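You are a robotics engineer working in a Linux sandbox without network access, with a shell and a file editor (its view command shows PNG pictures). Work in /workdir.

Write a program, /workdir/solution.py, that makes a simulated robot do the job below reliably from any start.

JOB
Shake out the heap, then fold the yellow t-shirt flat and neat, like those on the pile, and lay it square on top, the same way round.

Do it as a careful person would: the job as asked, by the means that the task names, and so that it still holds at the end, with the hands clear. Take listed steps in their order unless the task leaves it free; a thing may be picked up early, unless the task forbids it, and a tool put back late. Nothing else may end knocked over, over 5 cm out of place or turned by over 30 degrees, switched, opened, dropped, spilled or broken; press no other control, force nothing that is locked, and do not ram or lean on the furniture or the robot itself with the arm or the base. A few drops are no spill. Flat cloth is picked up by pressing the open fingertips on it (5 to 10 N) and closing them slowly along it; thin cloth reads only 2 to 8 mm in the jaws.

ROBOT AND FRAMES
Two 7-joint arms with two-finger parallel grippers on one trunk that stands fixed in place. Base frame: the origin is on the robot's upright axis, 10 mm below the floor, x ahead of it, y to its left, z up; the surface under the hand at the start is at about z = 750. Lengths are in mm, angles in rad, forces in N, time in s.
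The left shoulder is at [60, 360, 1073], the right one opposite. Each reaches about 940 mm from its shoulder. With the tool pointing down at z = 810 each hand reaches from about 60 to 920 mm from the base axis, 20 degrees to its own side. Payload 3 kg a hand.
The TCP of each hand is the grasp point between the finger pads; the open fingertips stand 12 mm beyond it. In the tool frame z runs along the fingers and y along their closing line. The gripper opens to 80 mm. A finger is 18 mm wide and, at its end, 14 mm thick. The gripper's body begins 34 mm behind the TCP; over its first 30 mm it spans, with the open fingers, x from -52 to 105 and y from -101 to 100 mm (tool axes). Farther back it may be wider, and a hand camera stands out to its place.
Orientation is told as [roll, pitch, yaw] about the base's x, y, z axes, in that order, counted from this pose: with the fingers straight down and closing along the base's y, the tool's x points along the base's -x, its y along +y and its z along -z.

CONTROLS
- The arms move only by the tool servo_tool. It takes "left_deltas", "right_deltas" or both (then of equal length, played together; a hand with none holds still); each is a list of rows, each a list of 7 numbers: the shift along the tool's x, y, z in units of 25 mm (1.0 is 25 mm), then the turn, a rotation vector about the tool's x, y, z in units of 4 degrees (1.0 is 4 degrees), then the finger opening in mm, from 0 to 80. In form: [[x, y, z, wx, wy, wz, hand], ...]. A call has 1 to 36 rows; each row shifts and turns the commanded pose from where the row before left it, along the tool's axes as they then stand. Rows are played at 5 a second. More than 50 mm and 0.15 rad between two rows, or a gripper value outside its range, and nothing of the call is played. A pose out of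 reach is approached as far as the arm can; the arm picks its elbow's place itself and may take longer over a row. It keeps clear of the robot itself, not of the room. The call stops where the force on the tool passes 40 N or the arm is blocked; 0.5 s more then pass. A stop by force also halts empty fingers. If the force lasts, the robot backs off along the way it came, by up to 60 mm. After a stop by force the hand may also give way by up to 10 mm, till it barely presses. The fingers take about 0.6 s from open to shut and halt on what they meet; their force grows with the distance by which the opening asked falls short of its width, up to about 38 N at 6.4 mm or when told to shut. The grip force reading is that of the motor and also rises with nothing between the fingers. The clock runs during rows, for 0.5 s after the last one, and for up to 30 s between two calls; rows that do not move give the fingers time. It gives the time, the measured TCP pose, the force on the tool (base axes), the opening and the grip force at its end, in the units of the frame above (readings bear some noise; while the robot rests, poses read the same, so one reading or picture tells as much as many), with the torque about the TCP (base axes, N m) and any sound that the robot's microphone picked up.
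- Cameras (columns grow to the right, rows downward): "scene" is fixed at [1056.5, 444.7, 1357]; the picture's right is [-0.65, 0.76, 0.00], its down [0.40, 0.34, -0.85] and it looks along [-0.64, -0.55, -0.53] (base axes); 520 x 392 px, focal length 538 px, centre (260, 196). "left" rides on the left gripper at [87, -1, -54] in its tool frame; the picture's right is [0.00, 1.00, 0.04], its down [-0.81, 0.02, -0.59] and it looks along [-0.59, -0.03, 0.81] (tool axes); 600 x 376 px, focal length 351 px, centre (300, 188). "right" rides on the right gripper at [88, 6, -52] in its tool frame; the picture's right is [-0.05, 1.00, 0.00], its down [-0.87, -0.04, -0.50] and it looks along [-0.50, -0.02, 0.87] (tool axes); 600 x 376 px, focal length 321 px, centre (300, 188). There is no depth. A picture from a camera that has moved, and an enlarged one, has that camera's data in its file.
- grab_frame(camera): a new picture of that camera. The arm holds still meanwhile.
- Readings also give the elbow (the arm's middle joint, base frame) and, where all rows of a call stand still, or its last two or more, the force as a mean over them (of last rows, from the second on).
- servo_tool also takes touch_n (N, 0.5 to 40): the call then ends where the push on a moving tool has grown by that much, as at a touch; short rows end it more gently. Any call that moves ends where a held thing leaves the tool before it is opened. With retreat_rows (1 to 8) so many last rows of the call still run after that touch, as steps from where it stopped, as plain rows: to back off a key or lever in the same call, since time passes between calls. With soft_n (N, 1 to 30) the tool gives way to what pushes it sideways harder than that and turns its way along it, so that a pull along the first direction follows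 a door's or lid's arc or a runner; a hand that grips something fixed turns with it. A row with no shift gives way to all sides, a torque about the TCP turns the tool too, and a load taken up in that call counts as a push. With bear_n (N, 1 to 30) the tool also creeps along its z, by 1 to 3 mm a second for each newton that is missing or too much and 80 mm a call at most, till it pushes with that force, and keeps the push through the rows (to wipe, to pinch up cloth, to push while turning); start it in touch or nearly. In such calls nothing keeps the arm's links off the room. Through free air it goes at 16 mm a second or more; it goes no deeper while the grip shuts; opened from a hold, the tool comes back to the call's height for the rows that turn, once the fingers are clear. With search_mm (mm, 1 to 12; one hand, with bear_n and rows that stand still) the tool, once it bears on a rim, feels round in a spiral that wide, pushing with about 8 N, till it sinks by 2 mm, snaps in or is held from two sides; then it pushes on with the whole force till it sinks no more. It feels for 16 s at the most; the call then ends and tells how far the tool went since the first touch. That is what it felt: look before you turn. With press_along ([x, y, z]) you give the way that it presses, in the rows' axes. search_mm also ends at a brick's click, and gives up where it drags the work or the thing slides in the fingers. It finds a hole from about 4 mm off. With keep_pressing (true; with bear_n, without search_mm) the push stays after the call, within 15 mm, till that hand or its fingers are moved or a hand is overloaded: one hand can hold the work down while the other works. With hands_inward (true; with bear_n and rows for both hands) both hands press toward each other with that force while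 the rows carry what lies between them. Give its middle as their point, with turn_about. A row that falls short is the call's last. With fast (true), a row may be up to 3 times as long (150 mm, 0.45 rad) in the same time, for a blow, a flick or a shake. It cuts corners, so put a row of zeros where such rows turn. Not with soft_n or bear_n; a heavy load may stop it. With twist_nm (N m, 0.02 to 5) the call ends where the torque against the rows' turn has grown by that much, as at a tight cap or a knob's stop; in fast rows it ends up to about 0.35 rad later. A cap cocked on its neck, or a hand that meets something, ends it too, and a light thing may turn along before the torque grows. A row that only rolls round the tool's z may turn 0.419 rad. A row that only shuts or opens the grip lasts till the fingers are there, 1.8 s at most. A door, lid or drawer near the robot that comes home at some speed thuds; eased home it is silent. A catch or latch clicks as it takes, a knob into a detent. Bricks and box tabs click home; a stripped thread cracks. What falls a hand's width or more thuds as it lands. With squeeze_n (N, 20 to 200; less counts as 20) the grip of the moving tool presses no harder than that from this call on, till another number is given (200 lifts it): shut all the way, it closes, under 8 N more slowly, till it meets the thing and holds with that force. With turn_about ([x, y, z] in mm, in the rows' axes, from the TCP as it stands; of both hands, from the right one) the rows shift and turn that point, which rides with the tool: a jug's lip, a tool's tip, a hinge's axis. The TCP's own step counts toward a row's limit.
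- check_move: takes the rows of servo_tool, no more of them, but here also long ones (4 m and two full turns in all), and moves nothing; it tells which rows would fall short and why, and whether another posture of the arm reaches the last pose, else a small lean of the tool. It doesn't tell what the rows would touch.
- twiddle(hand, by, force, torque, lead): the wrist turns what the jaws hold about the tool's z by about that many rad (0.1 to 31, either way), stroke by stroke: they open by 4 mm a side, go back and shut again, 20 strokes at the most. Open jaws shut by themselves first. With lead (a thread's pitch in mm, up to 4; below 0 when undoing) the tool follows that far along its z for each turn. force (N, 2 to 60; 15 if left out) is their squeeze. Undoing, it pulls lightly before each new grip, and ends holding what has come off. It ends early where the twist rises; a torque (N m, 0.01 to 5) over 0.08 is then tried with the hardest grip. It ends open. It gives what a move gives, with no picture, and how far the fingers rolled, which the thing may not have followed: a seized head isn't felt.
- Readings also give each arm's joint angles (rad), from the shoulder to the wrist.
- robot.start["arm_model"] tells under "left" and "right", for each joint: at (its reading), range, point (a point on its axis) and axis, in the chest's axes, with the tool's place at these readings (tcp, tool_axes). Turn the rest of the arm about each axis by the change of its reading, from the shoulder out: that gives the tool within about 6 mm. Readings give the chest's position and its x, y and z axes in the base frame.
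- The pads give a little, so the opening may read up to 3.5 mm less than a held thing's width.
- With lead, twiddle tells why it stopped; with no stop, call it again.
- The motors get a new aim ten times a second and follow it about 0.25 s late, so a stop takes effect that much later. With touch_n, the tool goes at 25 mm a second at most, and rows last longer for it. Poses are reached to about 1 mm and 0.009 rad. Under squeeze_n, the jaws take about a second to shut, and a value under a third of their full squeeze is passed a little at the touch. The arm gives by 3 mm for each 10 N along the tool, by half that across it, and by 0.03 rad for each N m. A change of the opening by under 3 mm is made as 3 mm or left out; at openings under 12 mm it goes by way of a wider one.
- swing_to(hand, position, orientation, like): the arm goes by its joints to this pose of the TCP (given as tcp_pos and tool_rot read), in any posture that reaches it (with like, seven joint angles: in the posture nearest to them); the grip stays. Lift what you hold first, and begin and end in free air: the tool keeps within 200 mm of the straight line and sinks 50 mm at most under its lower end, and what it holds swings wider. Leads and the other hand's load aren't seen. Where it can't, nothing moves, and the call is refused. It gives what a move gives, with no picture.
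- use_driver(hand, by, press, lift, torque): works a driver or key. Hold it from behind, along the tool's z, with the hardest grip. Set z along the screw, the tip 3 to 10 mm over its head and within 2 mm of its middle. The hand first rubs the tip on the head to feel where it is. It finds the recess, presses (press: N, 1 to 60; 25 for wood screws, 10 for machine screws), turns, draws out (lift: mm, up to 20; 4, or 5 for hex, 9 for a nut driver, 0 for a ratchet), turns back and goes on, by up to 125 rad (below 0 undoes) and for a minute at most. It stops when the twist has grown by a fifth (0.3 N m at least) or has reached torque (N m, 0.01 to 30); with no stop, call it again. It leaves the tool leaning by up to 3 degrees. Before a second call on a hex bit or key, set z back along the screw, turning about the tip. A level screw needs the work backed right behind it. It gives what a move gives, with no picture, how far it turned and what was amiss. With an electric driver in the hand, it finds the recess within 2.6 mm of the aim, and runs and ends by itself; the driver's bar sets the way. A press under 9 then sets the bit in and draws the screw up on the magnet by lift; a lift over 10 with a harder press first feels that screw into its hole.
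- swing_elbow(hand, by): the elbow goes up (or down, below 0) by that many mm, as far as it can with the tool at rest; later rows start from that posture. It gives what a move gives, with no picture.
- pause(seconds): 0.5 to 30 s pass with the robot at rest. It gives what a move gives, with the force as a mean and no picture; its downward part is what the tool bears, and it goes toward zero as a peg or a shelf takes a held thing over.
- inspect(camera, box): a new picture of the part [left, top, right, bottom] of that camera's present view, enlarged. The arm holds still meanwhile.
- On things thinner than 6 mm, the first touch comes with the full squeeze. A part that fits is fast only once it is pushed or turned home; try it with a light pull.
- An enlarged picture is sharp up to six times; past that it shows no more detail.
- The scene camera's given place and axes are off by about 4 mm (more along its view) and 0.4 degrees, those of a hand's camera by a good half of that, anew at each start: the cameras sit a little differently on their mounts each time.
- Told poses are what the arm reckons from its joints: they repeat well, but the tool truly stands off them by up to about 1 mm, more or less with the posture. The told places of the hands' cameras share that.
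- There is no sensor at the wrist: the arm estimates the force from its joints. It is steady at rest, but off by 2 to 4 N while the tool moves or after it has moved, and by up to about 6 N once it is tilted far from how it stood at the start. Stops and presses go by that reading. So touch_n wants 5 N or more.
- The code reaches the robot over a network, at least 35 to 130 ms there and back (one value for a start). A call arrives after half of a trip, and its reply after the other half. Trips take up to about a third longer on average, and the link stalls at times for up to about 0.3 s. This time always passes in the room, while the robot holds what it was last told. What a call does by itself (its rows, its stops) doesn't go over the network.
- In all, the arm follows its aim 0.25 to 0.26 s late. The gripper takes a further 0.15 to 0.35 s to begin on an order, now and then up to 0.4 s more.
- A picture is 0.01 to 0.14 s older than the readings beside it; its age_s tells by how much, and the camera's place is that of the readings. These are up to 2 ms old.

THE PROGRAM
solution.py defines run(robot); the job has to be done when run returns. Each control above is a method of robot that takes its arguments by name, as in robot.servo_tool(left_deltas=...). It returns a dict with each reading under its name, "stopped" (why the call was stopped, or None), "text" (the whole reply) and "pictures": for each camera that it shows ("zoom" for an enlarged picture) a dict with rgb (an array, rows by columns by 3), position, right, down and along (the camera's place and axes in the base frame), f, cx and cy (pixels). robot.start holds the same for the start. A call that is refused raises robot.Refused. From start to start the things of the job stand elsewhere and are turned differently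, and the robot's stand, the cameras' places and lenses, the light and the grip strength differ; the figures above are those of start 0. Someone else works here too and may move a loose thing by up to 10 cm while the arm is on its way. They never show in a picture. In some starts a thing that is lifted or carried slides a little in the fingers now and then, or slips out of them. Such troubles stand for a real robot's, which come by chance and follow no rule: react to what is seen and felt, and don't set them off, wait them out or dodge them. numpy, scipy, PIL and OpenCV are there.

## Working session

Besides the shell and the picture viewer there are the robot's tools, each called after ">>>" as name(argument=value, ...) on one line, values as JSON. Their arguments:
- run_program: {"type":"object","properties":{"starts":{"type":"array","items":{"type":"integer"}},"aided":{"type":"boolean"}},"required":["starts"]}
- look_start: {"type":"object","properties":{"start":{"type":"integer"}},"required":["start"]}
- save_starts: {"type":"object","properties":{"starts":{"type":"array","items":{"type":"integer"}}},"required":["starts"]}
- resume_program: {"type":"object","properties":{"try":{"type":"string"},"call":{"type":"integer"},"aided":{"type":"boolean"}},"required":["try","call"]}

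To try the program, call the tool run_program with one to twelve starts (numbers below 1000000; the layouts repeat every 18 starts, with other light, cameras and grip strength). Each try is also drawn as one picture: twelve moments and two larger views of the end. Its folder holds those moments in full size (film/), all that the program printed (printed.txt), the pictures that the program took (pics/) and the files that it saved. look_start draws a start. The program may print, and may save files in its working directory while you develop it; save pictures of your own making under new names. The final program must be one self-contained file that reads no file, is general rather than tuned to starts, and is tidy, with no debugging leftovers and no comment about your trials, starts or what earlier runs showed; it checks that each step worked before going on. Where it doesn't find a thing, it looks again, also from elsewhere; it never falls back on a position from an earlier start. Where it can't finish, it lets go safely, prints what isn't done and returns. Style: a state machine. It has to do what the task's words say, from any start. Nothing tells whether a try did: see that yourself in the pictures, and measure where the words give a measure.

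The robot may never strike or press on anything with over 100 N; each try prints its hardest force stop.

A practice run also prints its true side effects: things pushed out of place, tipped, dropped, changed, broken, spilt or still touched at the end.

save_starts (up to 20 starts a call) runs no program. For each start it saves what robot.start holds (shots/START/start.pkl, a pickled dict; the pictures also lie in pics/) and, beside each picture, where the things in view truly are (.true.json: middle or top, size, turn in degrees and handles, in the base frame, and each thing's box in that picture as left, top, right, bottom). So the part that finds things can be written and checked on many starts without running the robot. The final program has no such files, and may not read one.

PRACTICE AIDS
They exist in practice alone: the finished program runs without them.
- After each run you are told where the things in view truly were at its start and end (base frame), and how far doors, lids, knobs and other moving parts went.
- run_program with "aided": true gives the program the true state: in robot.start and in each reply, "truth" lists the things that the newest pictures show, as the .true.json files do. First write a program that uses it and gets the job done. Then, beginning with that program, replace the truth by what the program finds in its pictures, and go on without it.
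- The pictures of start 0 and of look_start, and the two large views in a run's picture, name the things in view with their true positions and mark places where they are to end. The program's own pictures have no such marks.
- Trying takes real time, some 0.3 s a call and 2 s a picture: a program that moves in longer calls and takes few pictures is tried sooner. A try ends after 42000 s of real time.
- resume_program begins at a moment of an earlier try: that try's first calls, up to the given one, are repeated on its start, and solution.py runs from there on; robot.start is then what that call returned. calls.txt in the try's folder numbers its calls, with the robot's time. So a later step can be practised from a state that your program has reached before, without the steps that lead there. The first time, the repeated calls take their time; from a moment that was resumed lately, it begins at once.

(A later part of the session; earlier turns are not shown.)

View /workdir/pics/m0.png

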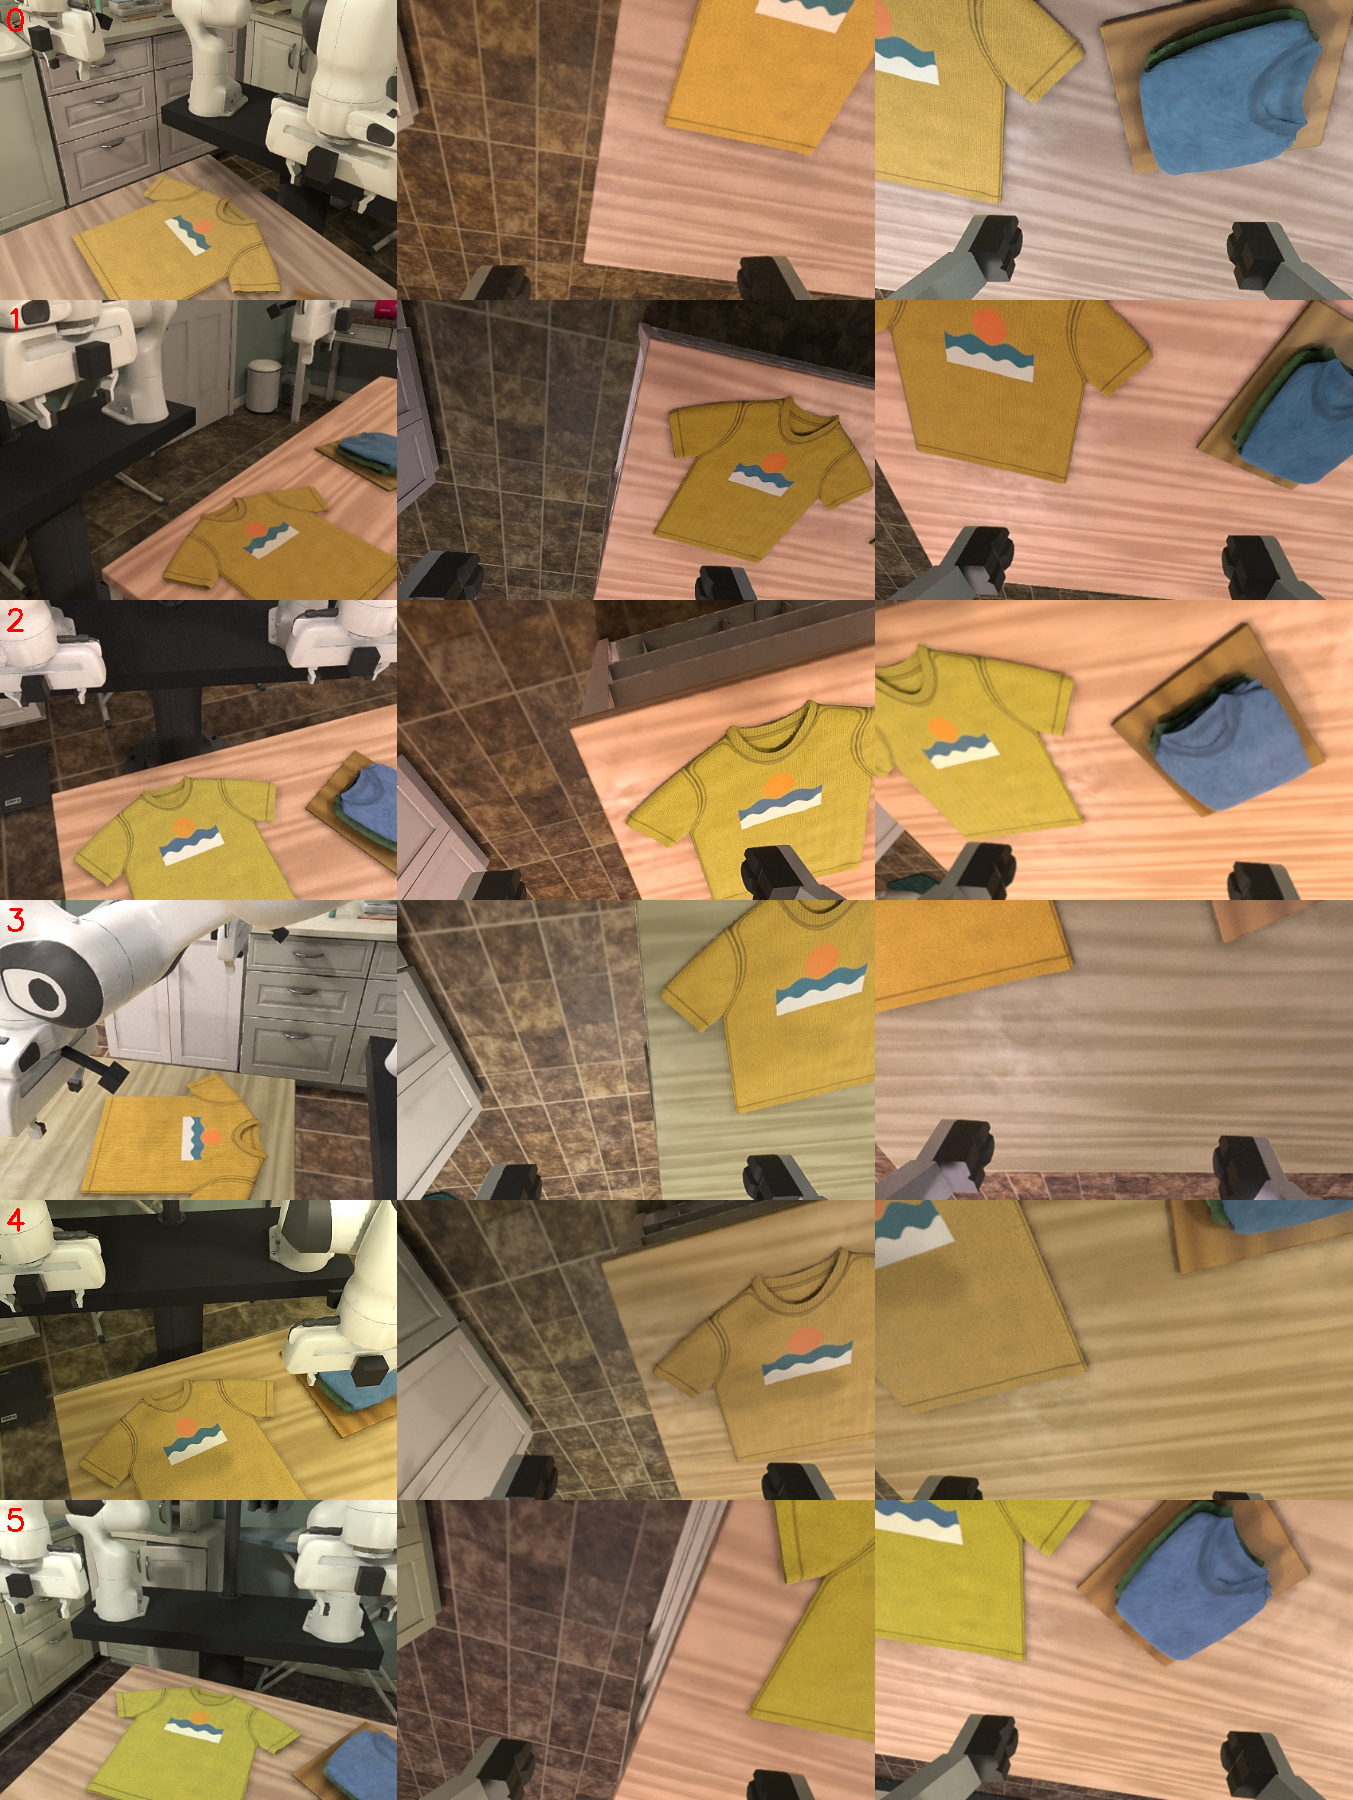

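View /workdir/pics/m1.png

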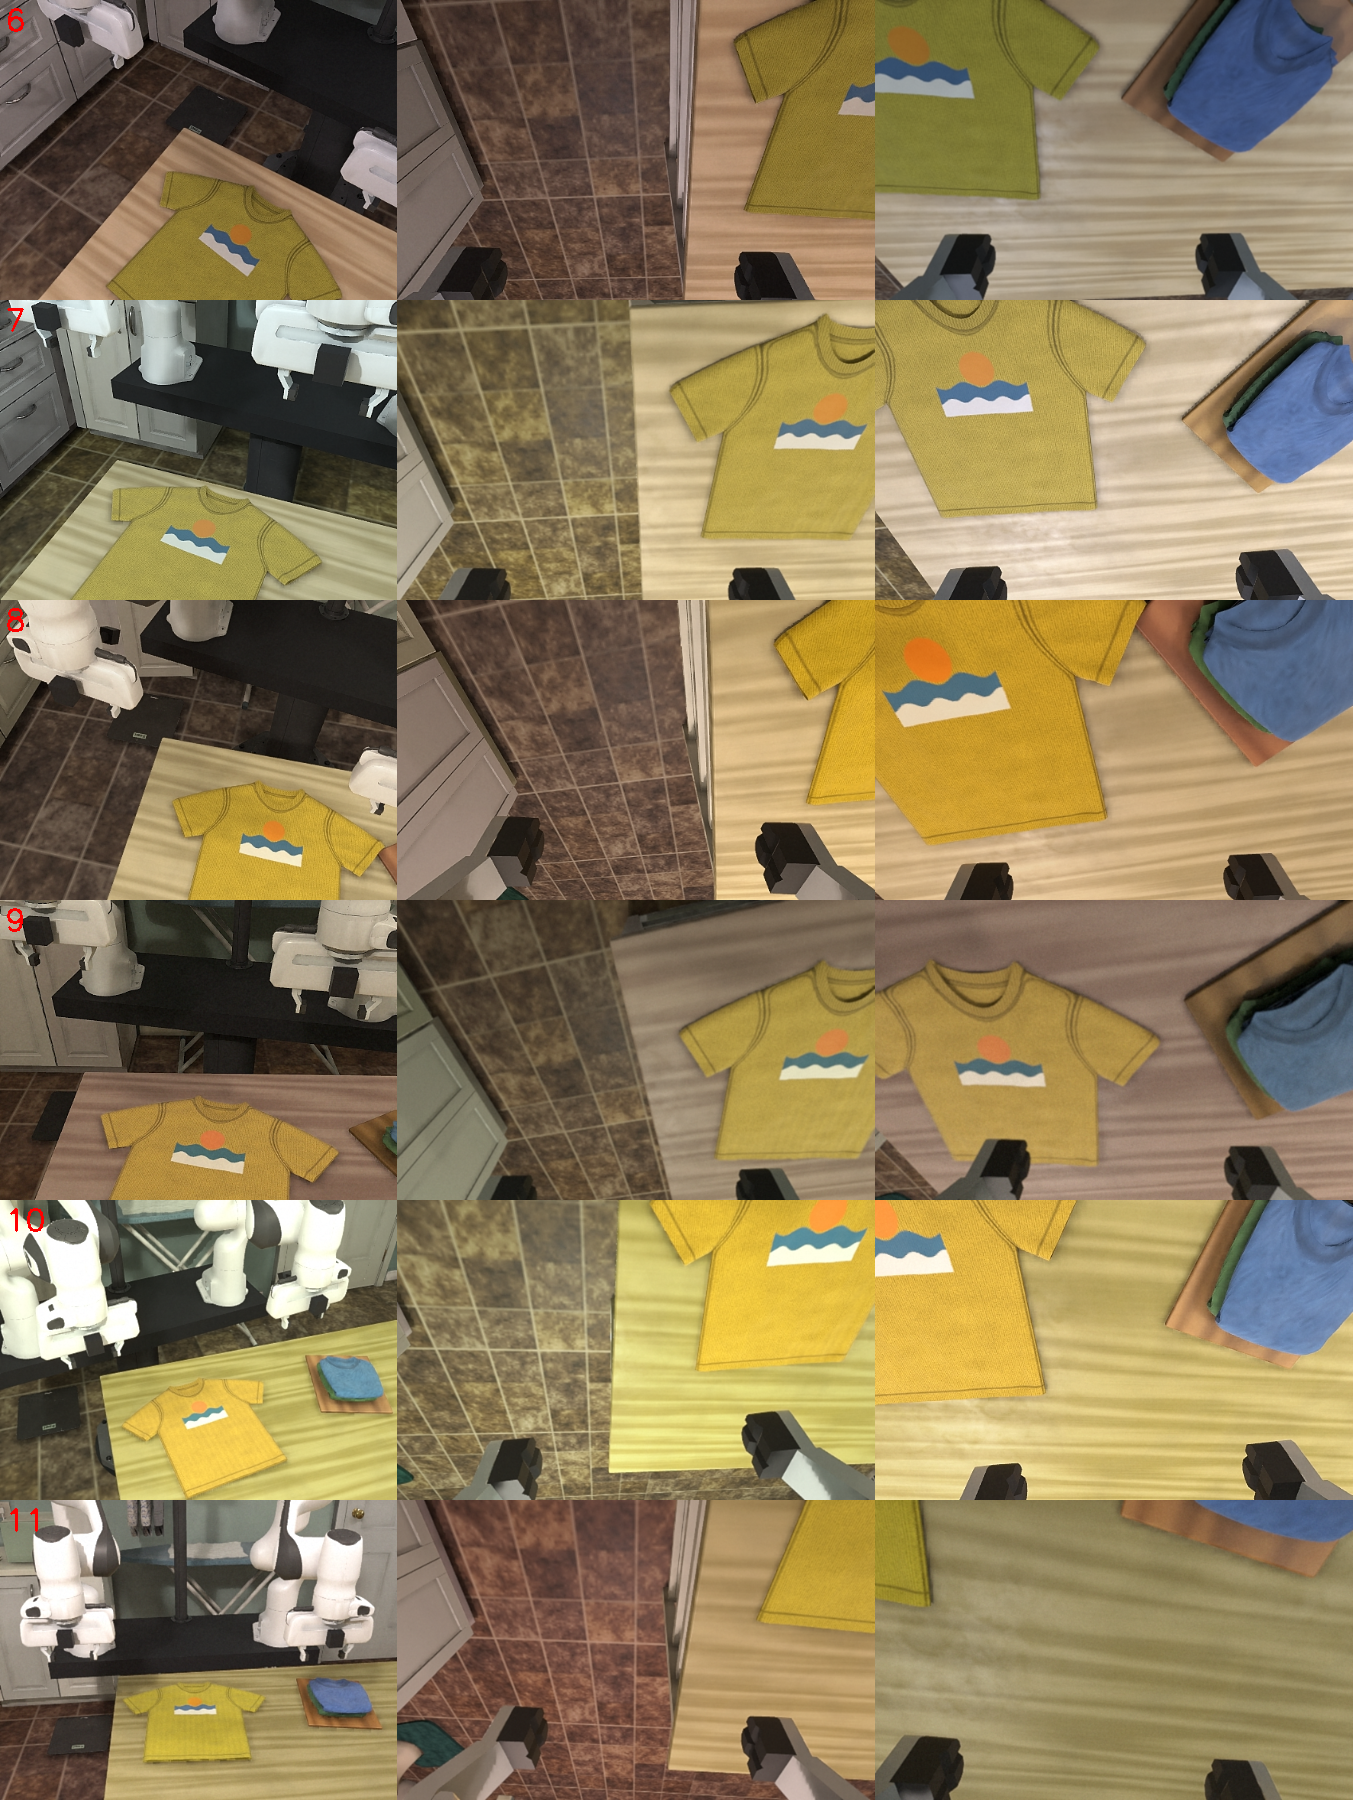

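View /workdir/pics/m2.png

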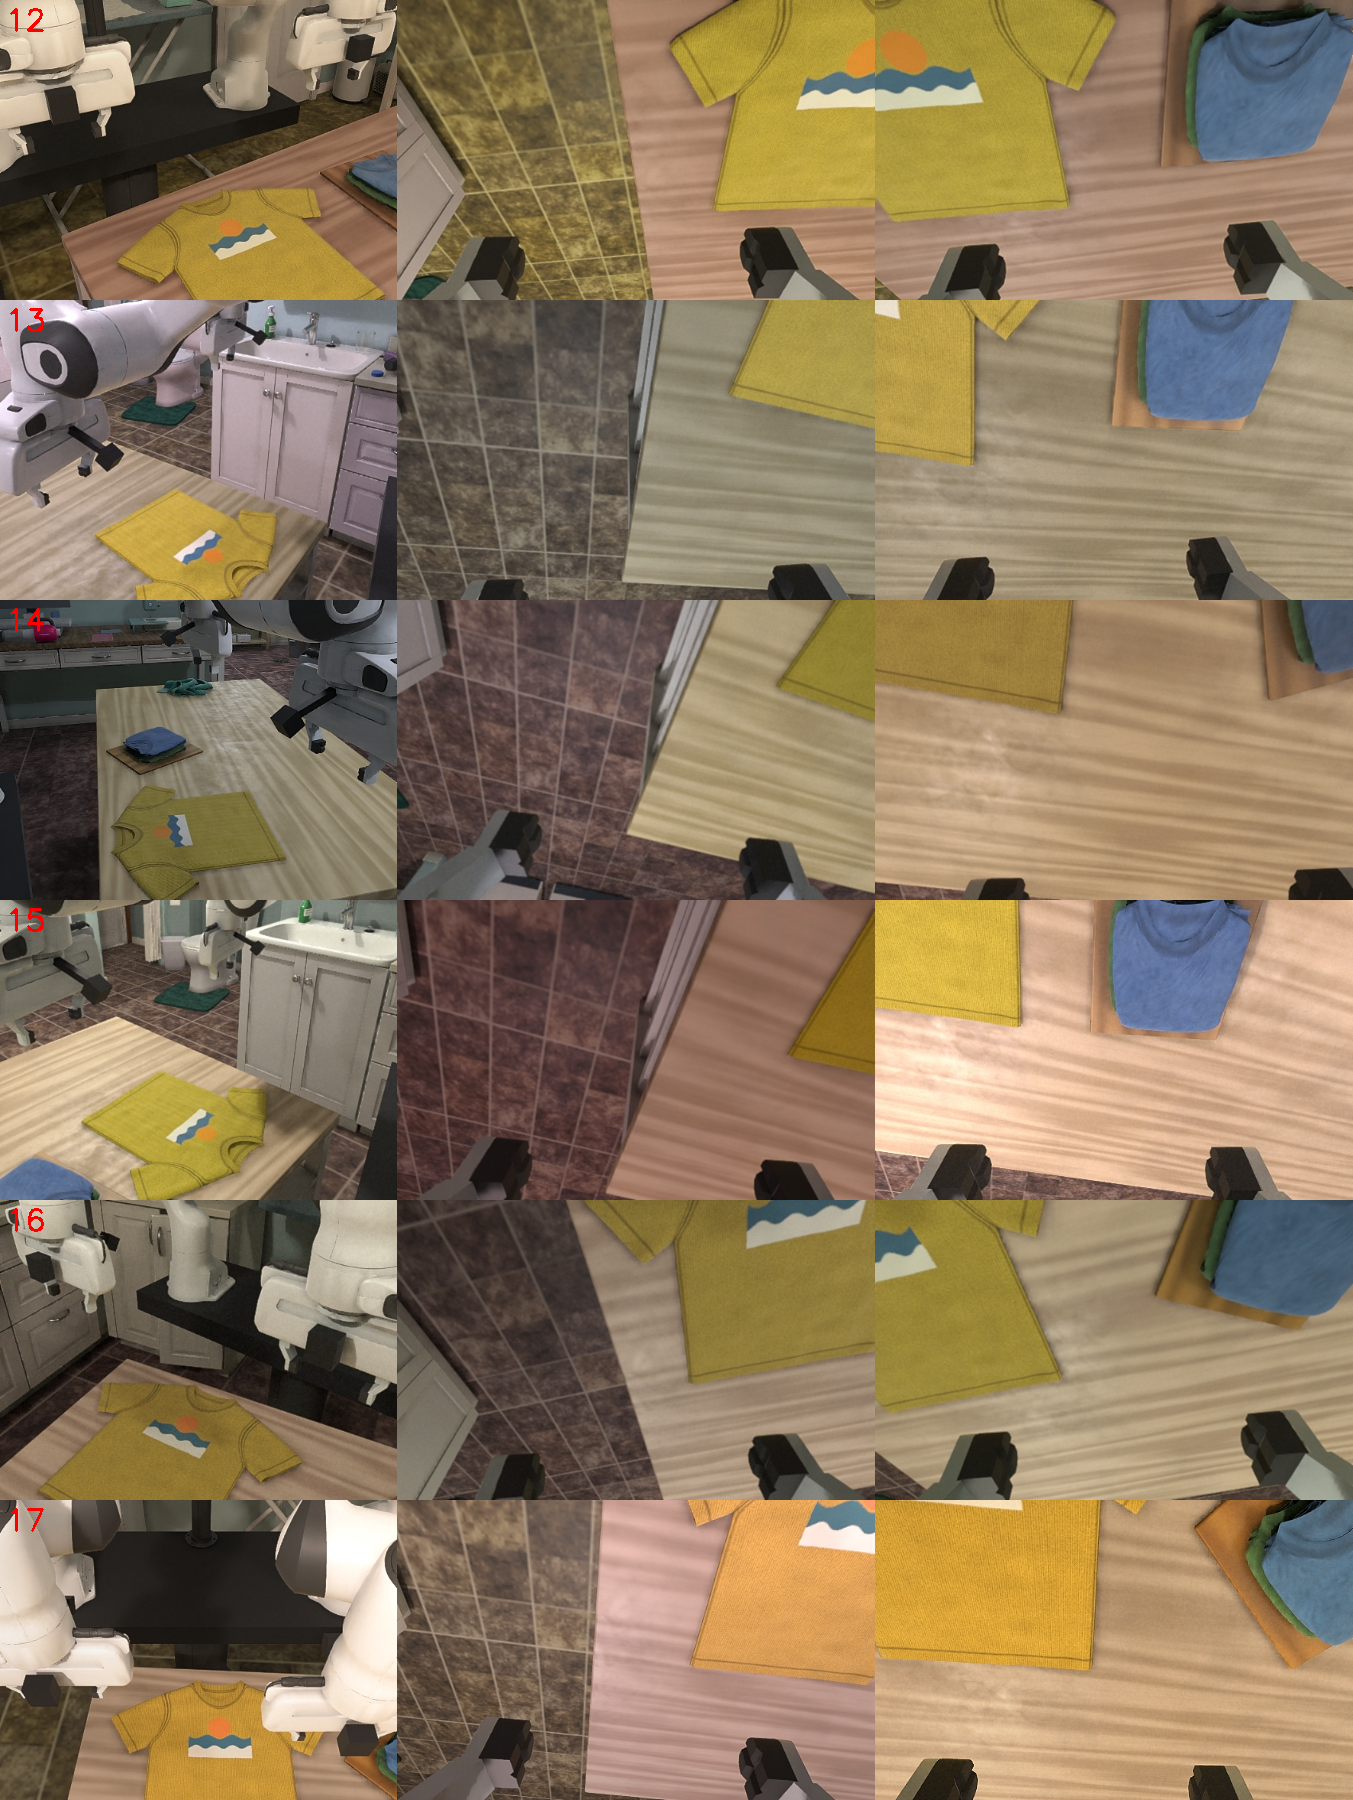

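```bash
cd /workdir; cat > tr.py <<E
import json,numpy as np,pickle,sys
for s in map(int,sys.argv[1:]):
    th={}
    for c in ('scene','left','right'):
        for t in json.load(open(f'shots/{s}/pics/000_{c}.true.json'))['things']: th[t['name']]=t
    y=th.get('yellow t-shirt');b=th.get('linen board',{})
    oc=np.array(y['own_corners']);
    d=np.array(y['neck'])-np.array(y['centre'])
    print(s,[n for n in th if n not in('yellow t-shirt','linen board','folded blue t-shirt','folded green t-shirt')],y['centre'],'ang %.0f'%np.degrees(np.arctan2(-d[1],-d[0])),'hem %.0f span %.0f len %.0f'%(np.linalg.norm(oc[0]-oc[1]),np.linalg.norm(oc[2]-oc[3]),np.linalg.norm((oc[0]+oc[1])/2-y['neck'])),y['lies_open'],'| board',b.get('centre'),b.get('yaw'),b.get('size'),th.get('folded blue t-shirt',{}).get('centre'),th.get('folded blue t-shirt',{}).get('top_z'))
    d=pickle.load(open(f'shots/{s}/start.pkl','rb'))
    print('     ',[ (c,round(p['f'])) for c,p in d['pictures'].items()], d['pictures']['scene']['position'], d['chest position'], d['left_tcp_pos'],d['right_tcp_pos'],d['left_tool_rot'])
E
python3 tr.py $(seq 0 17); python3 -c "
import cv2
i=cv2.imread('shots/14/pics/000_scene.png')[80:260,100:340];cv2.imwrite('pics/z14.png',cv2.resize(i,None,fx=4,fy=4,interpolation=cv2.INTER_CUBIC))"
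```

```text
0 [] [601.0, 2.0, 752.0] ang -15 hem 269 span 417 len 343 1.0 | board [622.0, 388.0, 754.0] 13.0 [200.0, 240.0, 8.0] [628.0, 384.0, 787.0] 797.0
      [('scene', 538), ('right', 321), ('left', 351)] [1056.5  444.7 1357. ] [0.0, -0.0, 1072.9] [572.7, 276.1, 999.4] [656.1, -218.0, 1088.3] [0.0, 0.0, 0.0]
1 [] [677.0, 28.0, 736.0] ang -15 hem 270 span 419 len 343 1.0 | board [741.0, 478.0, 738.0] 64.0 [200.0, 240.0, 8.0] [748.0, 481.0, 770.0] 781.0
      [('scene', 538), ('right', 316), ('left', 341)] [ 891.8 -554.4 1269. ] [-0.0, -0.0, 1073.2] [634.1, 224.7, 1060.1] [488.0, -238.8, 1071.6] [0.0, 0.0, 0.0]
2 [] [678.0, 6.0, 750.0] ang 17 hem 269 span 417 len 343 1.0 | board [619.0, 391.0, 752.0] 132.0 [200.0, 240.0, 8.0] [619.0, 399.0, 784.0] 795.0
      [('scene', 538), ('right', 341), ('left', 332)] [ 978.   -21.8 1500.4] [-0.1, -0.1, 1073.0] [501.4, 262.7, 1029.5] [471.4, -225.0, 983.7] [0.0, 0.0, 0.0]
3 [] [556.0, 27.0, 734.0] ang 17 hem 269 span 418 len 343 1.0 | board [503.0, 395.0, 736.0] 119.0 [200.0, 240.0, 8.0] None None
      [('scene', 538), ('right', 317), ('left', 377)] [ 347.5  594.3 1379.4] [-0.0, 0.0, 1072.9] [650.0, 256.0, 1006.0] [516.8, -245.5, 1027.9] [0.0, 0.0, 0.002]
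4 [] [632.0, 6.0, 739.0] ang 20 hem 270 span 418 len 343 1.0 | board [485.0, 347.0, 741.0] 108.0 [200.0, 240.0, 8.0] [488.0, 354.0, 773.0] 784.0
      [('scene', 538), ('right', 328), ('left', 356)] [ 976.9  -35.2 1474.9] [0.0, 0.0, 1073.0] [645.6, 219.6, 986.4] [480.5, -226.6, 1018.9] [0.0, 0.0, 0.0]
5 [] [619.0, 15.0, 749.0] ang -8 hem 269 span 418 len 343 1.0 | board [656.0, 372.0, 751.0] 48.0 [200.0, 240.0, 8.0] [664.0, 372.0, 784.0] 794.0
      [('scene', 489), ('right', 347), ('left', 340)] [1171.   136.9 1296. ] [-0.1, 0.1, 1072.9] [595.4, 280.1, 1050.8] [589.2, -285.5, 997.5] [0.0, 0.0, 0.002]
6 [] [688.0, 3.0, 752.0] ang -3 hem 268 span 419 len 343 1.0 | board [639.0, 401.0, 754.0] 58.0 [200.0, 240.0, 8.0] [646.0, 403.0, 787.0] 797.0
      [('scene', 538), ('right', 356), ('left', 358)] [ 965.   153.4 1526.1] [0.0, -0.1, 1073.3] [609.5, 224.2, 1041.2] [612.8, -325.5, 1056.1] [0.0, 0.0, 0.0]
7 [] [651.0, 13.0, 746.0] ang -0 hem 269 span 418 len 343 1.0 | board [666.0, 436.0, 747.0] 44.0 [200.0, 240.0, 8.0] [673.0, 436.0, 780.0] 790.0
      [('scene', 538), ('right', 362), ('left', 360)] [1068.9  228.7 1343.1] [-0.2, -0.2, 1073.0] [587.5, 182.2, 1072.1] [544.3, -262.5, 1045.8] [0.0, 0.0, 0.0]
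8 [] [662.0, 51.0, 750.0] ang 10 hem 269 span 417 len 343 1.0 | board [582.0, 392.0, 751.0] 134.0 [200.0, 240.0, 8.0] [582.0, 400.0, 784.0] 794.0
      [('scene', 538), ('right', 339), ('left', 355)] [ 978.9   32.8 1520.6] [0.2, 0.0, 1073.0] [621.2, 214.2, 987.5] [623.7, -313.8, 1008.1] [0.0, 0.0, 0.0]
9 [] [660.0, 36.0, 737.0] ang -1 hem 269 span 418 len 344 1.0 | board [563.0, 425.0, 739.0] 126.0 [200.0, 240.0, 8.0] [565.0, 433.0, 772.0] 782.0
      [('scene', 537), ('right', 330), ('left', 325)] [1096.9  104.4 1291.8] [0.1, 0.1, 1073.1] [504.8, 204.4, 971.2] [511.8, -240.1, 1016.1] [0.0, 0.0, 0.0]
10 [] [596.0, 22.0, 738.0] ang -2 hem 269 span 418 len 343 1.0 | board [625.0, 466.0, 739.0] 64.0 [200.0, 240.0, 8.0] [632.0, 469.0, 772.0] 782.0
      [('scene', 538), ('right', 329), ('left', 368)] [1239.1 -308.9 1601.7] [-0.0, 0.1, 1073.0] [609.1, 262.3, 1022.8] [547.1, -230.3, 1026.2] [0.0, 0.0, 0.0]
11 [] [512.0, -13.0, 745.0] ang -5 hem 270 span 418 len 343 1.0 | board [495.0, 412.0, 747.0] 80.0 [200.0, 240.0, 8.0] [501.0, 416.0, 780.0] 790.0
      [('scene', 538), ('right', 329), ('left', 392)] [1452.1 -114.2 1468.9] [0.0, -0.1, 1073.1] [631.7, 282.5, 992.5] [589.3, -309.0, 1001.6] [0.0, 0.0, -0.002]
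12 [] [576.0, 35.0, 737.0] ang 0 hem 269 span 418 len 343 1.0 | board [574.0, 405.0, 738.0] 90.0 [200.0, 240.0, 8.0] [579.0, 411.0, 771.0] 781.0
      [('scene', 538), ('right', 362), ('left', 370)] [ 989.  -285.4 1270.7] [-0.1, -0.1, 1073.0] [513.4, 233.1, 1000.9] [486.5, -225.0, 994.3] [0.0, 0.002, 0.002]
13 [] [536.0, 26.0, 742.0] ang -16 hem 270 span 417 len 343 1.0 | board [588.0, 424.0, 744.0] 84.0 [200.0, 240.0, 8.0] [593.0, 429.0, 777.0] 787.0
      [('scene', 538), ('right', 380), ('left', 330)] [ 202.8  664.  1357.2] [-0.0, 0.1, 1072.9] [620.4, 284.5, 1027.1] [603.9, -281.6, 1076.7] [0.0, 0.0, 0.0]
14 [] [508.0, 17.0, 744.0] ang -14 hem 269 span 418 len 343 1.0 | board [576.0, 439.0, 745.0] 105.0 [200.0, 240.0, 8.0] [580.0, 445.0, 778.0] 788.0
      [('scene', 538), ('right', 346), ('left', 390)] [ 205.  -690.1 1317.8] [0.1, -0.1, 1073.0] [634.5, 195.9, 1074.4] [578.6, -330.0, 1072.8] [0.0, 0.0, 0.0]
15 [] [531.0, 8.0, 741.0] ang -8 hem 269 span 417 len 343 1.0 | board [625.0, 327.0, 743.0] 87.0 [200.0, 240.0, 8.0] [630.0, 333.0, 775.0] 785.0
      [('scene', 538), ('right', 337), ('left', 357)] [ 160.2  616.  1325.9] [0.0, -0.0, 1072.9] [598.4, 248.0, 1071.3] [607.5, -332.7, 982.7] [0.0, 0.0, 0.0]
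16 [] [564.0, 2.0, 740.0] ang 9 hem 269 span 418 len 343 1.0 | board [523.0, 421.0, 742.0] 72.0 [200.0, 240.0, 8.0] [530.0, 425.0, 774.0] 784.0
      [('scene', 538), ('right', 337), ('left', 363)] [ 933.   357.3 1298.3] [0.0, -0.1, 1072.9] [529.6, 238.2, 991.4] [585.5, -187.0, 987.3] [0.0, 0.002, 0.002]
17 [] [485.0, 33.0, 741.0] ang -1 hem 269 span 418 len 343 1.0 | board [500.0, 419.0, 743.0] 136.0 [200.0, 240.0, 8.0] [500.0, 427.0, 775.0] 785.0
      [('scene', 538), ('right', 354), ('left', 338)] [ 794.8   -4.8 1482.9] [-0.0, -0.0, 1073.1] [551.4, 170.6, 989.3] [495.7, -190.7, 1004.0] [0.0, -0.002, 0.0]
```

View /workdir/pics/z14.png

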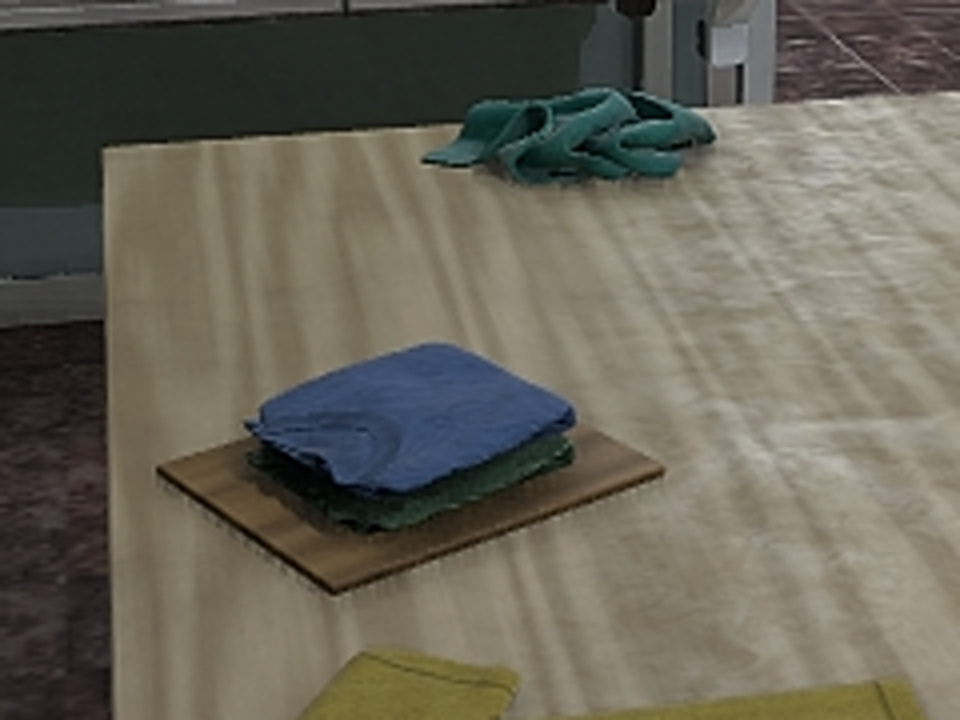

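>>> save_starts(starts=[18,19,20,37,56,1001,5002,70003,123456,999999])

```text
shots/18: start.pkl, pics/000_scene.true.json, pics/000_right.true.json, pics/000_left.true.json
shots/19: start.pkl, pics/000_scene.true.json, pics/000_right.true.json, pics/000_left.true.json
shots/20: start.pkl, pics/000_scene.true.json, pics/000_right.true.json, pics/000_left.true.json
shots/37: start.pkl, pics/000_scene.true.json, pics/000_right.true.json, pics/000_left.true.json
shots/56: start.pkl, pics/000_scene.true.json, pics/000_right.true.json, pics/000_left.true.json
shots/1001: start.pkl, pics/000_scene.true.json, pics/000_right.true.json, pics/000_left.true.json
shots/5002: start.pkl, pics/000_scene.true.json, pics/000_right.true.json, pics/000_left.true.json
shots/70003: start.pkl, pics/000_scene.true.json, pics/000_right.true.json, pics/000_left.true.json
shots/123456: start.pkl, pics/000_scene.true.json, pics/000_right.true.json, pics/000_left.true.json
shots/999999: start.pkl, pics/000_scene.true.json, pics/000_right.true.json, pics/000_left.true.json
```

```bash
cd /workdir; python3 tr.py 18 19 20 37 56 1001 5002 70003 123456 999999; python3 -c "
import mujoco; print(mujoco.__version__)"; python3 -c "
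import json,numpy as np
c=json.load(open('shots/14/pics/000_scene.json'))
for u,v in [(243,122),(126,116),(340,103)]:
    d=np.array(c['along'])+np.array(c['right'])*(u-c['cx'])/c['f']+np.array(c['down'])*(v-c['cy'])/c['f']
    p=np.array(c['position']);print(p+d*(742-p[2])/d[2])
"
```

```text
18 [] [601.0, 2.0, 752.0] ang -15 hem 269 span 417 len 343 1.0 | board [622.0, 388.0, 754.0] 13.0 [200.0, 240.0, 8.0] [628.0, 384.0, 787.0] 797.0
      [('scene', 538), ('right', 318), ('left', 327)] [1247.7 -281.  1511.3] [0.1, 0.2, 1073.0] [470.6, 220.1, 1056.4] [539.4, -164.3, 998.7] [0.0, 0.0, 0.0]
19 [] [677.0, 28.0, 736.0] ang -15 hem 270 span 419 len 343 1.0 | board [741.0, 478.0, 738.0] 64.0 [200.0, 240.0, 8.0] [748.0, 481.0, 770.0] 781.0
      [('scene', 538), ('right', 348), ('left', 315)] [ 994.3 -377.9 1330.8] [0.1, 0.1, 1073.1] [479.4, 245.5, 1004.7] [508.6, -229.5, 1035.3] [0.0, 0.002, 0.002]
20 [] [678.0, 6.0, 750.0] ang 17 hem 269 span 417 len 343 1.0 | board [619.0, 391.0, 752.0] 132.0 [200.0, 240.0, 8.0] [619.0, 399.0, 784.0] 795.0
      [('scene', 538), ('right', 368), ('left', 387)] [ 950.9  485.3 1337.9] [-0.0, -0.0, 1073.0] [456.3, 241.2, 1038.6] [491.3, -176.6, 1082.8] [0.0, 0.0, 0.0]
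37 [] [677.0, 28.0, 736.0] ang -15 hem 269 span 418 len 343 1.0 | board None None None [748.0, 480.0, 770.0] 781.0
      [('scene', 538), ('right', 339), ('left', 366)] [ 998.9  482.6 1743.8] [0.0, -0.2, 1072.9] [481.5, 220.8, 1018.4] [509.8, -254.5, 1001.5] [0.0, 0.0, 0.0]
56 [] [678.0, 6.0, 750.0] ang 17 hem 269 span 417 len 343 1.0 | board [619.0, 391.0, 752.0] 132.0 [200.0, 240.0, 8.0] [619.0, 399.0, 784.0] 795.0
      [('scene', 538), ('right', 379), ('left', 370)] [1142.4  185.  1284.8] [-0.1, -0.0, 1073.2] [543.5, 210.6, 993.5] [495.0, -256.8, 1022.3] [0.0, 0.0, 0.0]
1001 [] [512.0, -13.0, 745.0] ang -5 hem 270 span 418 len 343 1.0 | board [495.0, 412.0, 747.0] 80.0 [200.0, 240.0, 8.0] [501.0, 416.0, 780.0] 790.0
      [('scene', 538), ('right', 333), ('left', 368)] [ 295.5  606.4 1451.2] [0.0, -0.1, 1072.8] [613.3, 278.7, 1067.1] [508.6, -220.3, 1035.7] [0.0, 0.0, 0.0]
5002 [] [564.0, 2.0, 740.0] ang 9 hem 269 span 418 len 343 1.0 | board [523.0, 421.0, 742.0] 72.0 [200.0, 240.0, 8.0] [530.0, 425.0, 774.0] 784.0
      [('scene', 538), ('right', 323), ('left', 378)] [1033.5  173.2 1302.7] [0.1, -0.1, 1073.0] [522.6, 184.5, 1009.0] [640.6, -206.7, 1013.1] [0.0, 0.0, 0.002]
70003 [] [677.0, 28.0, 736.0] ang -15 hem 270 span 419 len 343 1.0 | board [741.0, 478.0, 738.0] 64.0 [200.0, 240.0, 8.0] [748.0, 481.0, 770.0] 781.0
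      [('scene', 538), ('right', 313), ('left', 317)] [ 294.7 -612.8 1300.7] [-0.1, 0.1, 1072.9] [630.2, 219.8, 988.8] [587.8, -277.8, 1069.2] [0.0, 0.0, 0.002]
123456 [] [576.0, 35.0, 737.0] ang 0 hem 269 span 418 len 343 1.0 | board [574.0, 405.0, 738.0] 90.0 [200.0, 240.0, 8.0] [579.0, 411.0, 771.0] 781.0
      [('scene', 538), ('right', 386), ('left', 382)] [ 935.5   84.4 1424.6] [0.1, 0.0, 1073.1] [494.8, 267.9, 1018.1] [559.8, -183.6, 988.1] [0.0, 0.0, 0.0]
999999 [] [660.0, 36.0, 737.0] ang -0 hem 269 span 418 len 344 1.0 | board [564.0, 425.0, 739.0] 126.0 [200.0, 240.0, 8.0] [565.0, 433.0, 772.0] 782.0
      [('scene', 538), ('right', 375), ('left', 388)] [1134.8   16.3 1312.5] [-0.1, -0.0, 1072.9] [590.8, 218.2, 1069.4] [588.3, -208.5, 1064.2] [0.0, -0.002, 0.0]
3.10.0
[928.40899999 985.05729614 742.        ]
[ 572.09322565 1232.45197624  742.        ]
[1371.698031   1047.74820458  742.        ]
```

```bash
mkdir -p /workdir/dev; cd /workdir; cat > dev/base.py <<'E'
import time, pickle
import numpy as np, cv2
from scipy.spatial.transform import Rotation as Rot

R0 = np.diag([-1.0, 1.0, -1.0])
HANDS = ("left", "right")
def rz(a): return Rot.from_rotvec([0, 0, a]).as_matrix()
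def ry(a): return Rot.from_rotvec([0, a, 0]).as_matrix()
def rx(a): return Rot.from_rotvec([a, 0, 0]).as_matrix()
def down(yaw=0.0): return rz(yaw) @ R0
def lean(R, toward, ang):
    """wrist leans toward the given horizontal direction"""
    t = np.array([toward[0], toward[1], 0.0]); t /= np.linalg.norm(t)
    return Rot.from_rotvec(np.cross([0, 0, 1.0], t) * ang).as_matrix() @ R
D = np.radians
def P(xy, z): return np.array([xy[0], xy[1], z], float)

class Bot:
    def __init__(s, robot):
        s.r = robot; s.last = robot.start
        s.grip = {h: (80.0 if robot.start[h + "_opening"] > 70 else (0.0 if robot.start[h + "_grip_force"] > 3 else robot.start[h + "_opening"])) for h in HANDS}
        s.cam = {}
        s.n = 0
        s.t0 = time.time()
        s.note(robot.start)
    def note(s, rep):
        if "left_tcp_pos" in rep: s.last = rep
        for h, p in rep.get("pictures", {}).items():
            if h in HANDS:
                pos, R = s.pose(h)
                s.cam[h] = (R.T @ (np.array(p["position"]) - pos), R.T @ np.array([p["right"], p["down"], p["along"]]).T)
        if "truth" in rep:
            t = rep["truth"]; t = t["things"] if isinstance(t, dict) else t
            s.truth = {**getattr(s, "truth", {}), **{x["name"]: x for x in t}}
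        return rep
    def pose(s, h):
        return np.array(s.last[h + "_tcp_pos"], float), Rot.from_euler("xyz", s.last[h + "_tool_rot"]).as_matrix() @ R0
    def rows(s, h, path, grip=None):
        p, R = s.pose(h); out = []
        for i, (q, Q) in enumerate(path):
            g = s.grip[h] if grip is None else (grip[i] if np.ndim(grip) else grip)
            out.append([*(R.T @ (q - p) / 25), *(Rot.from_matrix(R.T @ Q).as_rotvec() / D(4)), float(g)])
            p, R = q, Q
        return [[float(v) for v in r] for r in out]
    def play(s, paths, grips=None, tag="", **kw):
        grips = grips or {}
        rows = {h: s.rows(h, paths[h], grips.get(h)) for h in paths}
        n = len(next(iter(rows.values())))
        for i in range(0, n, 36):
            t = time.time()
            rep = s.note(s.r.servo_tool(**{h + "_deltas": rows[h][i:i + 36] for h in rows}, **kw))
            s.n += 1
            print(f"[{s.n}] {tag} rows {min(36,n-i)} t={rep['time_s']} real {time.time()-t:.1f} stop={rep['stopped']}",
                  *[f"| {h[0]} {rep[h+'_tcp_pos']} F{rep[h+'_force']} o{rep[h+'_opening']} g{rep[h+'_grip_force']}" for h in rows])
            if rep["stopped"]: break
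        for h in rows: s.grip[h] = rows[h][-1][6]
        return rep
    def interp(s, goals, step=40, turn=0.14, nmin=1):
        n = nmin; d = {}
        for h, (q, Q) in goals.items():
            p, R = s.pose(h); Q = R if Q is None else Q
            w = Rot.from_matrix(Q @ R.T).as_rotvec()
            d[h] = (p, R, np.array(q, float), w)
            n = max(n, int(np.ceil(np.linalg.norm(q - p) / step)), int(np.ceil(np.linalg.norm(w) / turn)))
        return {h: [(p + (q - p) * k / n, Rot.from_rotvec(w * k / n).as_matrix() @ R) for k in range(1, n + 1)] for h, (p, R, q, w) in d.items()}
    def go(s, goals, step=40, turn=0.14, grips=None, nmin=1, **kw):
        rep = s.play(s.interp(goals, step, turn, nmin), grips, **kw)
        for h, (q, Q) in goals.items():
            e = np.linalg.norm(s.pose(h)[0] - q)
            if e > 4 and not rep["stopped"]: print("   SHORT", h, round(e, 1), rep["text"][-300:])
        return rep
    def quick(s, goals, **kw):
        return s.go(goals, step=90, turn=0.3, fast=True, **kw)
    def cam_pose(s, h, eye, target, yaw=0.0):
        """tool pose that puts the camera at eye, looking at target"""
        a = np.array(target, float) - eye; a /= np.linalg.norm(a)
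        r = rz(yaw) @ np.array([0, 1.0, 0]); r -= a * (r @ a); r /= np.linalg.norm(r)
        C = np.array([r, np.cross(a, r), a]).T
        cp, cR = s.cam[h]; R = C @ cR.T
        return np.array(eye, float) - R @ cp, R
    def shot(s, c):
        t = time.time()
        rep = s.note(s.r.grab_frame(camera=c)); s.n += 1
        print(f"[{s.n}] shot {c} t={rep.get('time_s')} real {time.time()-t:.1f}")
        return rep["pictures"][c]
E
cat > dev/e1.py <<'E'
def run(robot):
    b = Bot(robot)
    y = b.truth["yellow t-shirt"]; pile = np.array(b.truth["folded blue t-shirt"]["centre"])
    zt = b.truth["linen board"]["foot_top_z"][0]
    oc = np.array(y["own_corners"]); neck = np.array(y["neck"])[:2]
    hem = (oc[0] + oc[1])[:2] / 2; u = (hem - neck) / np.linalg.norm(hem - neck); v = np.array([-u[1], u[0]])
    ang = np.arctan2(u[1], u[0])
    c = np.array(y["centre"])
    rep = b.quick({"left": b.cam_pose("left", pile + [0, 0, 300], pile), "right": b.cam_pose("right", c + [0, 0, 450], c)}, tag="look")
    print(rep["text"], rep.keys(), rep["pictures"].keys())
    b.shot("left"); b.shot("right")
    g = {"left": neck + u * 50 + v * 105, "right": neck + u * 50 - v * 105}
    Rr = {"left": down(ang - D(90)), "right": down(ang + D(90))}
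    goals = {h: (P(g[h], zt + 35), Rr[h]) for h in HANDS}
    pa = b.interp(goals, 90, 0.3)
    print(robot.check_move(**{h + "_deltas": b.rows(h, pa[h]) for h in HANDS}))
    b.quick(goals, grips={h: 50 for h in HANDS}, tag="above")
    rep = b.go({h: b.pose(h) for h in HANDS}, nmin=10, bear_n=7, tag="bear")
    print(rep["text"])
    rep = b.go({h: b.pose(h) for h in HANDS}, nmin=8, bear_n=7, grips={h: np.linspace(44, 0, 8) for h in HANDS}, tag="pinch")
    print(rep["text"])
    b.go({h: (b.pose(h)[0] + [0, 0, 60], None) for h in HANDS}, tag="lift")
    b.shot("left"); b.shot("right"); b.shot("scene")
    b.go({h: (P(g[h] + u * 120, zt + 380), None) for h in HANDS}, tag="lift")
    b.shot("scene")
    print(b.truth["yellow t-shirt"])
E
cat dev/base.py dev/e1.py > solution.py
```

```text
(no output)
```

>>> run_program(starts=[11], aided=true)

```text
start 11: the program ran to its end; ended at 16 s after 13 calls; force stops 0; side effects: child tee is still touched; picture: runs/004_start11/film.png
truly, at the start (base frame, mm): yellow t-shirt middle [512.0, -13.0, 745.0], its own corners (two of the hem, then the upper outer ends) [[683.0, -162.0, 745.0], [704.0, 107.0, 748.0], [441.0, 202.0, 746.0], [408.0, -215.0, 746.0]], the middle of its top edge [352.0, 0.0, 745.0], 100% lying open; folded blue t-shirt middle [501.0, 416.0, 780.0]; folded green t-shirt middle [494.0, 411.0, 761.0]; linen board middle [495.0, 412.0, 747.0], turned 80.0 degrees
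truly, at the end (base frame, mm): yellow t-shirt middle [528.0, -7.0, 1013.0], its own corners (two of the hem, then the upper outer ends) [[554.0, -134.0, 836.0], [535.0, 130.0, 845.0], [532.0, 185.0, 1093.0], [497.0, -192.0, 1059.0]], the middle of its top edge [490.0, -7.0, 1088.0], 21% lying open
.0
right_joint angles: [0.391, 0.372, 0.173, 2.611, -0.389, 0.176, -0.55]
right_elbow: [231.0, -274.1, 1338.1]
left joints allow a turn about the tool's z of: [3.491, -3.84]
right joints allow a turn about the tool's z of: [3.665, -3.665]
chest position: [-0.1, -0.1, 1073.1]
chest axes: [[1.0, 0.0, 0.0001], [0.0, 1.0, 0.0], [-0.0001, 0.0, 1.0]]
[6] pinch rows 8 t=12.5 real 48.2 stop=None | l [413.0, 102.8, 757.4] F[2.3, -1.0, 7.2] o3.5 g41.4 | r [394.7, -108.3, 757.7] F[1.0, -0.8, 9.6] o2.2 g40.9
   SHORT right 8.6 599, -0.403, 0.157, -0.543]
right_elbow: [237.9, -269.9, 1331.9]
left joints allow a turn about the tool's z of: [3.491, -3.84]
right joints allow a turn about the tool's z of: [3.665, -3.665]
chest position: [-0.2, -0.1, 1073.1]
chest axes: [[1.0, 0.0, 0.0002], [0.0, 1.0, 0.0], [-0.0002, 0.0, 1.0]]
time_s: 12.5
left_tcp_pos: [413.0, 102.8, 757.4]
left_tool_rot: [0.009, 0.002, -1.646]
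left_force: [2.3, -1.0, 7.2]
left_mean force: [2.04, -1.08, 6.93]
left_torque: [0.22, 0.12, -0.02]
left_opening: 3.5
left_grip_force: 41.4
left_joint angles: [0.38, 0.428, 0.168, 2.545, -0.422, 0.183, -0.698]
left_elbow: [245.1, 270.9, 1327.0]
right_tcp_pos: [394.7, -108.3, 757.7]
right_tool_rot: [0.0, 0.0, 1.489]
right_force: [1.0, -0.8, 9.6]
right_mean force: [0.81, 1.02, 4.99]
right_torque: [-0.18, 0.14, -0.05]
right_opening: 2.2
right_grip_force: 40.9
right_joint angles: [0.403, 0.403, 0.157, 2.599, -0.403, 0.157, -0.543]
right_elbow: [237.9, -269.9, 1331.9]
left joints allow a turn about the tool's z of: [3.491, -3.84]
right joints allow a turn about the tool's z of: [3.665, -3.665]
chest position: [-0.2, -0.1, 1073.1]
chest axes: [[1.0, 0.0, 0.0002], [0.0, 1.0, 0.0], [-0.0002, 0.0, 1.0]]
[7] lift rows 2 t=13.6 real 10.3 stop=None | l [412.1, 103.6, 814.7] F[1.2, 0.1, -1.6] o3.5 g41.1 | r [393.9, -108.4, 815.5] F[0.7, 1.0, 0.1] o2.2 g41.3
[8] shot left t=None real 0.9
[9] shot right t=None real 0.9
[10] shot scene t=None real 0.9
[11] lift rows 9 t=16.3 real 18.1 stop=None | l [530.5, 91.2, 1123.4] F[0.6, -0.2, -0.7] o3.5 g41.1 | r [511.9, -117.5, 1122.9] F[0.4, 0.0, -0.8] o2.2 g40.9
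[12] shot scene t=None real 0.8
{'name': 'yellow t-shirt', 'centre': [528.0, -7.0, 1013.0], 'corners': [[515.0, -188.0, 1047.0], [551.0, 185.0, 1081.0], [538.0, 191.0, 1084.0], [497.0, -192.0, 1060.0]], 'top_z': 1131.0, 'own_corners': [[555.0, -134.0, 836.0], [537.0, 130.0, 845.0], [532.0, 185.0, 1093.0], [497.0, -192.0, 1060.0]], 'lies_open': 0.22, 'neck': [490.0, -7.0, 1088.0]}
```

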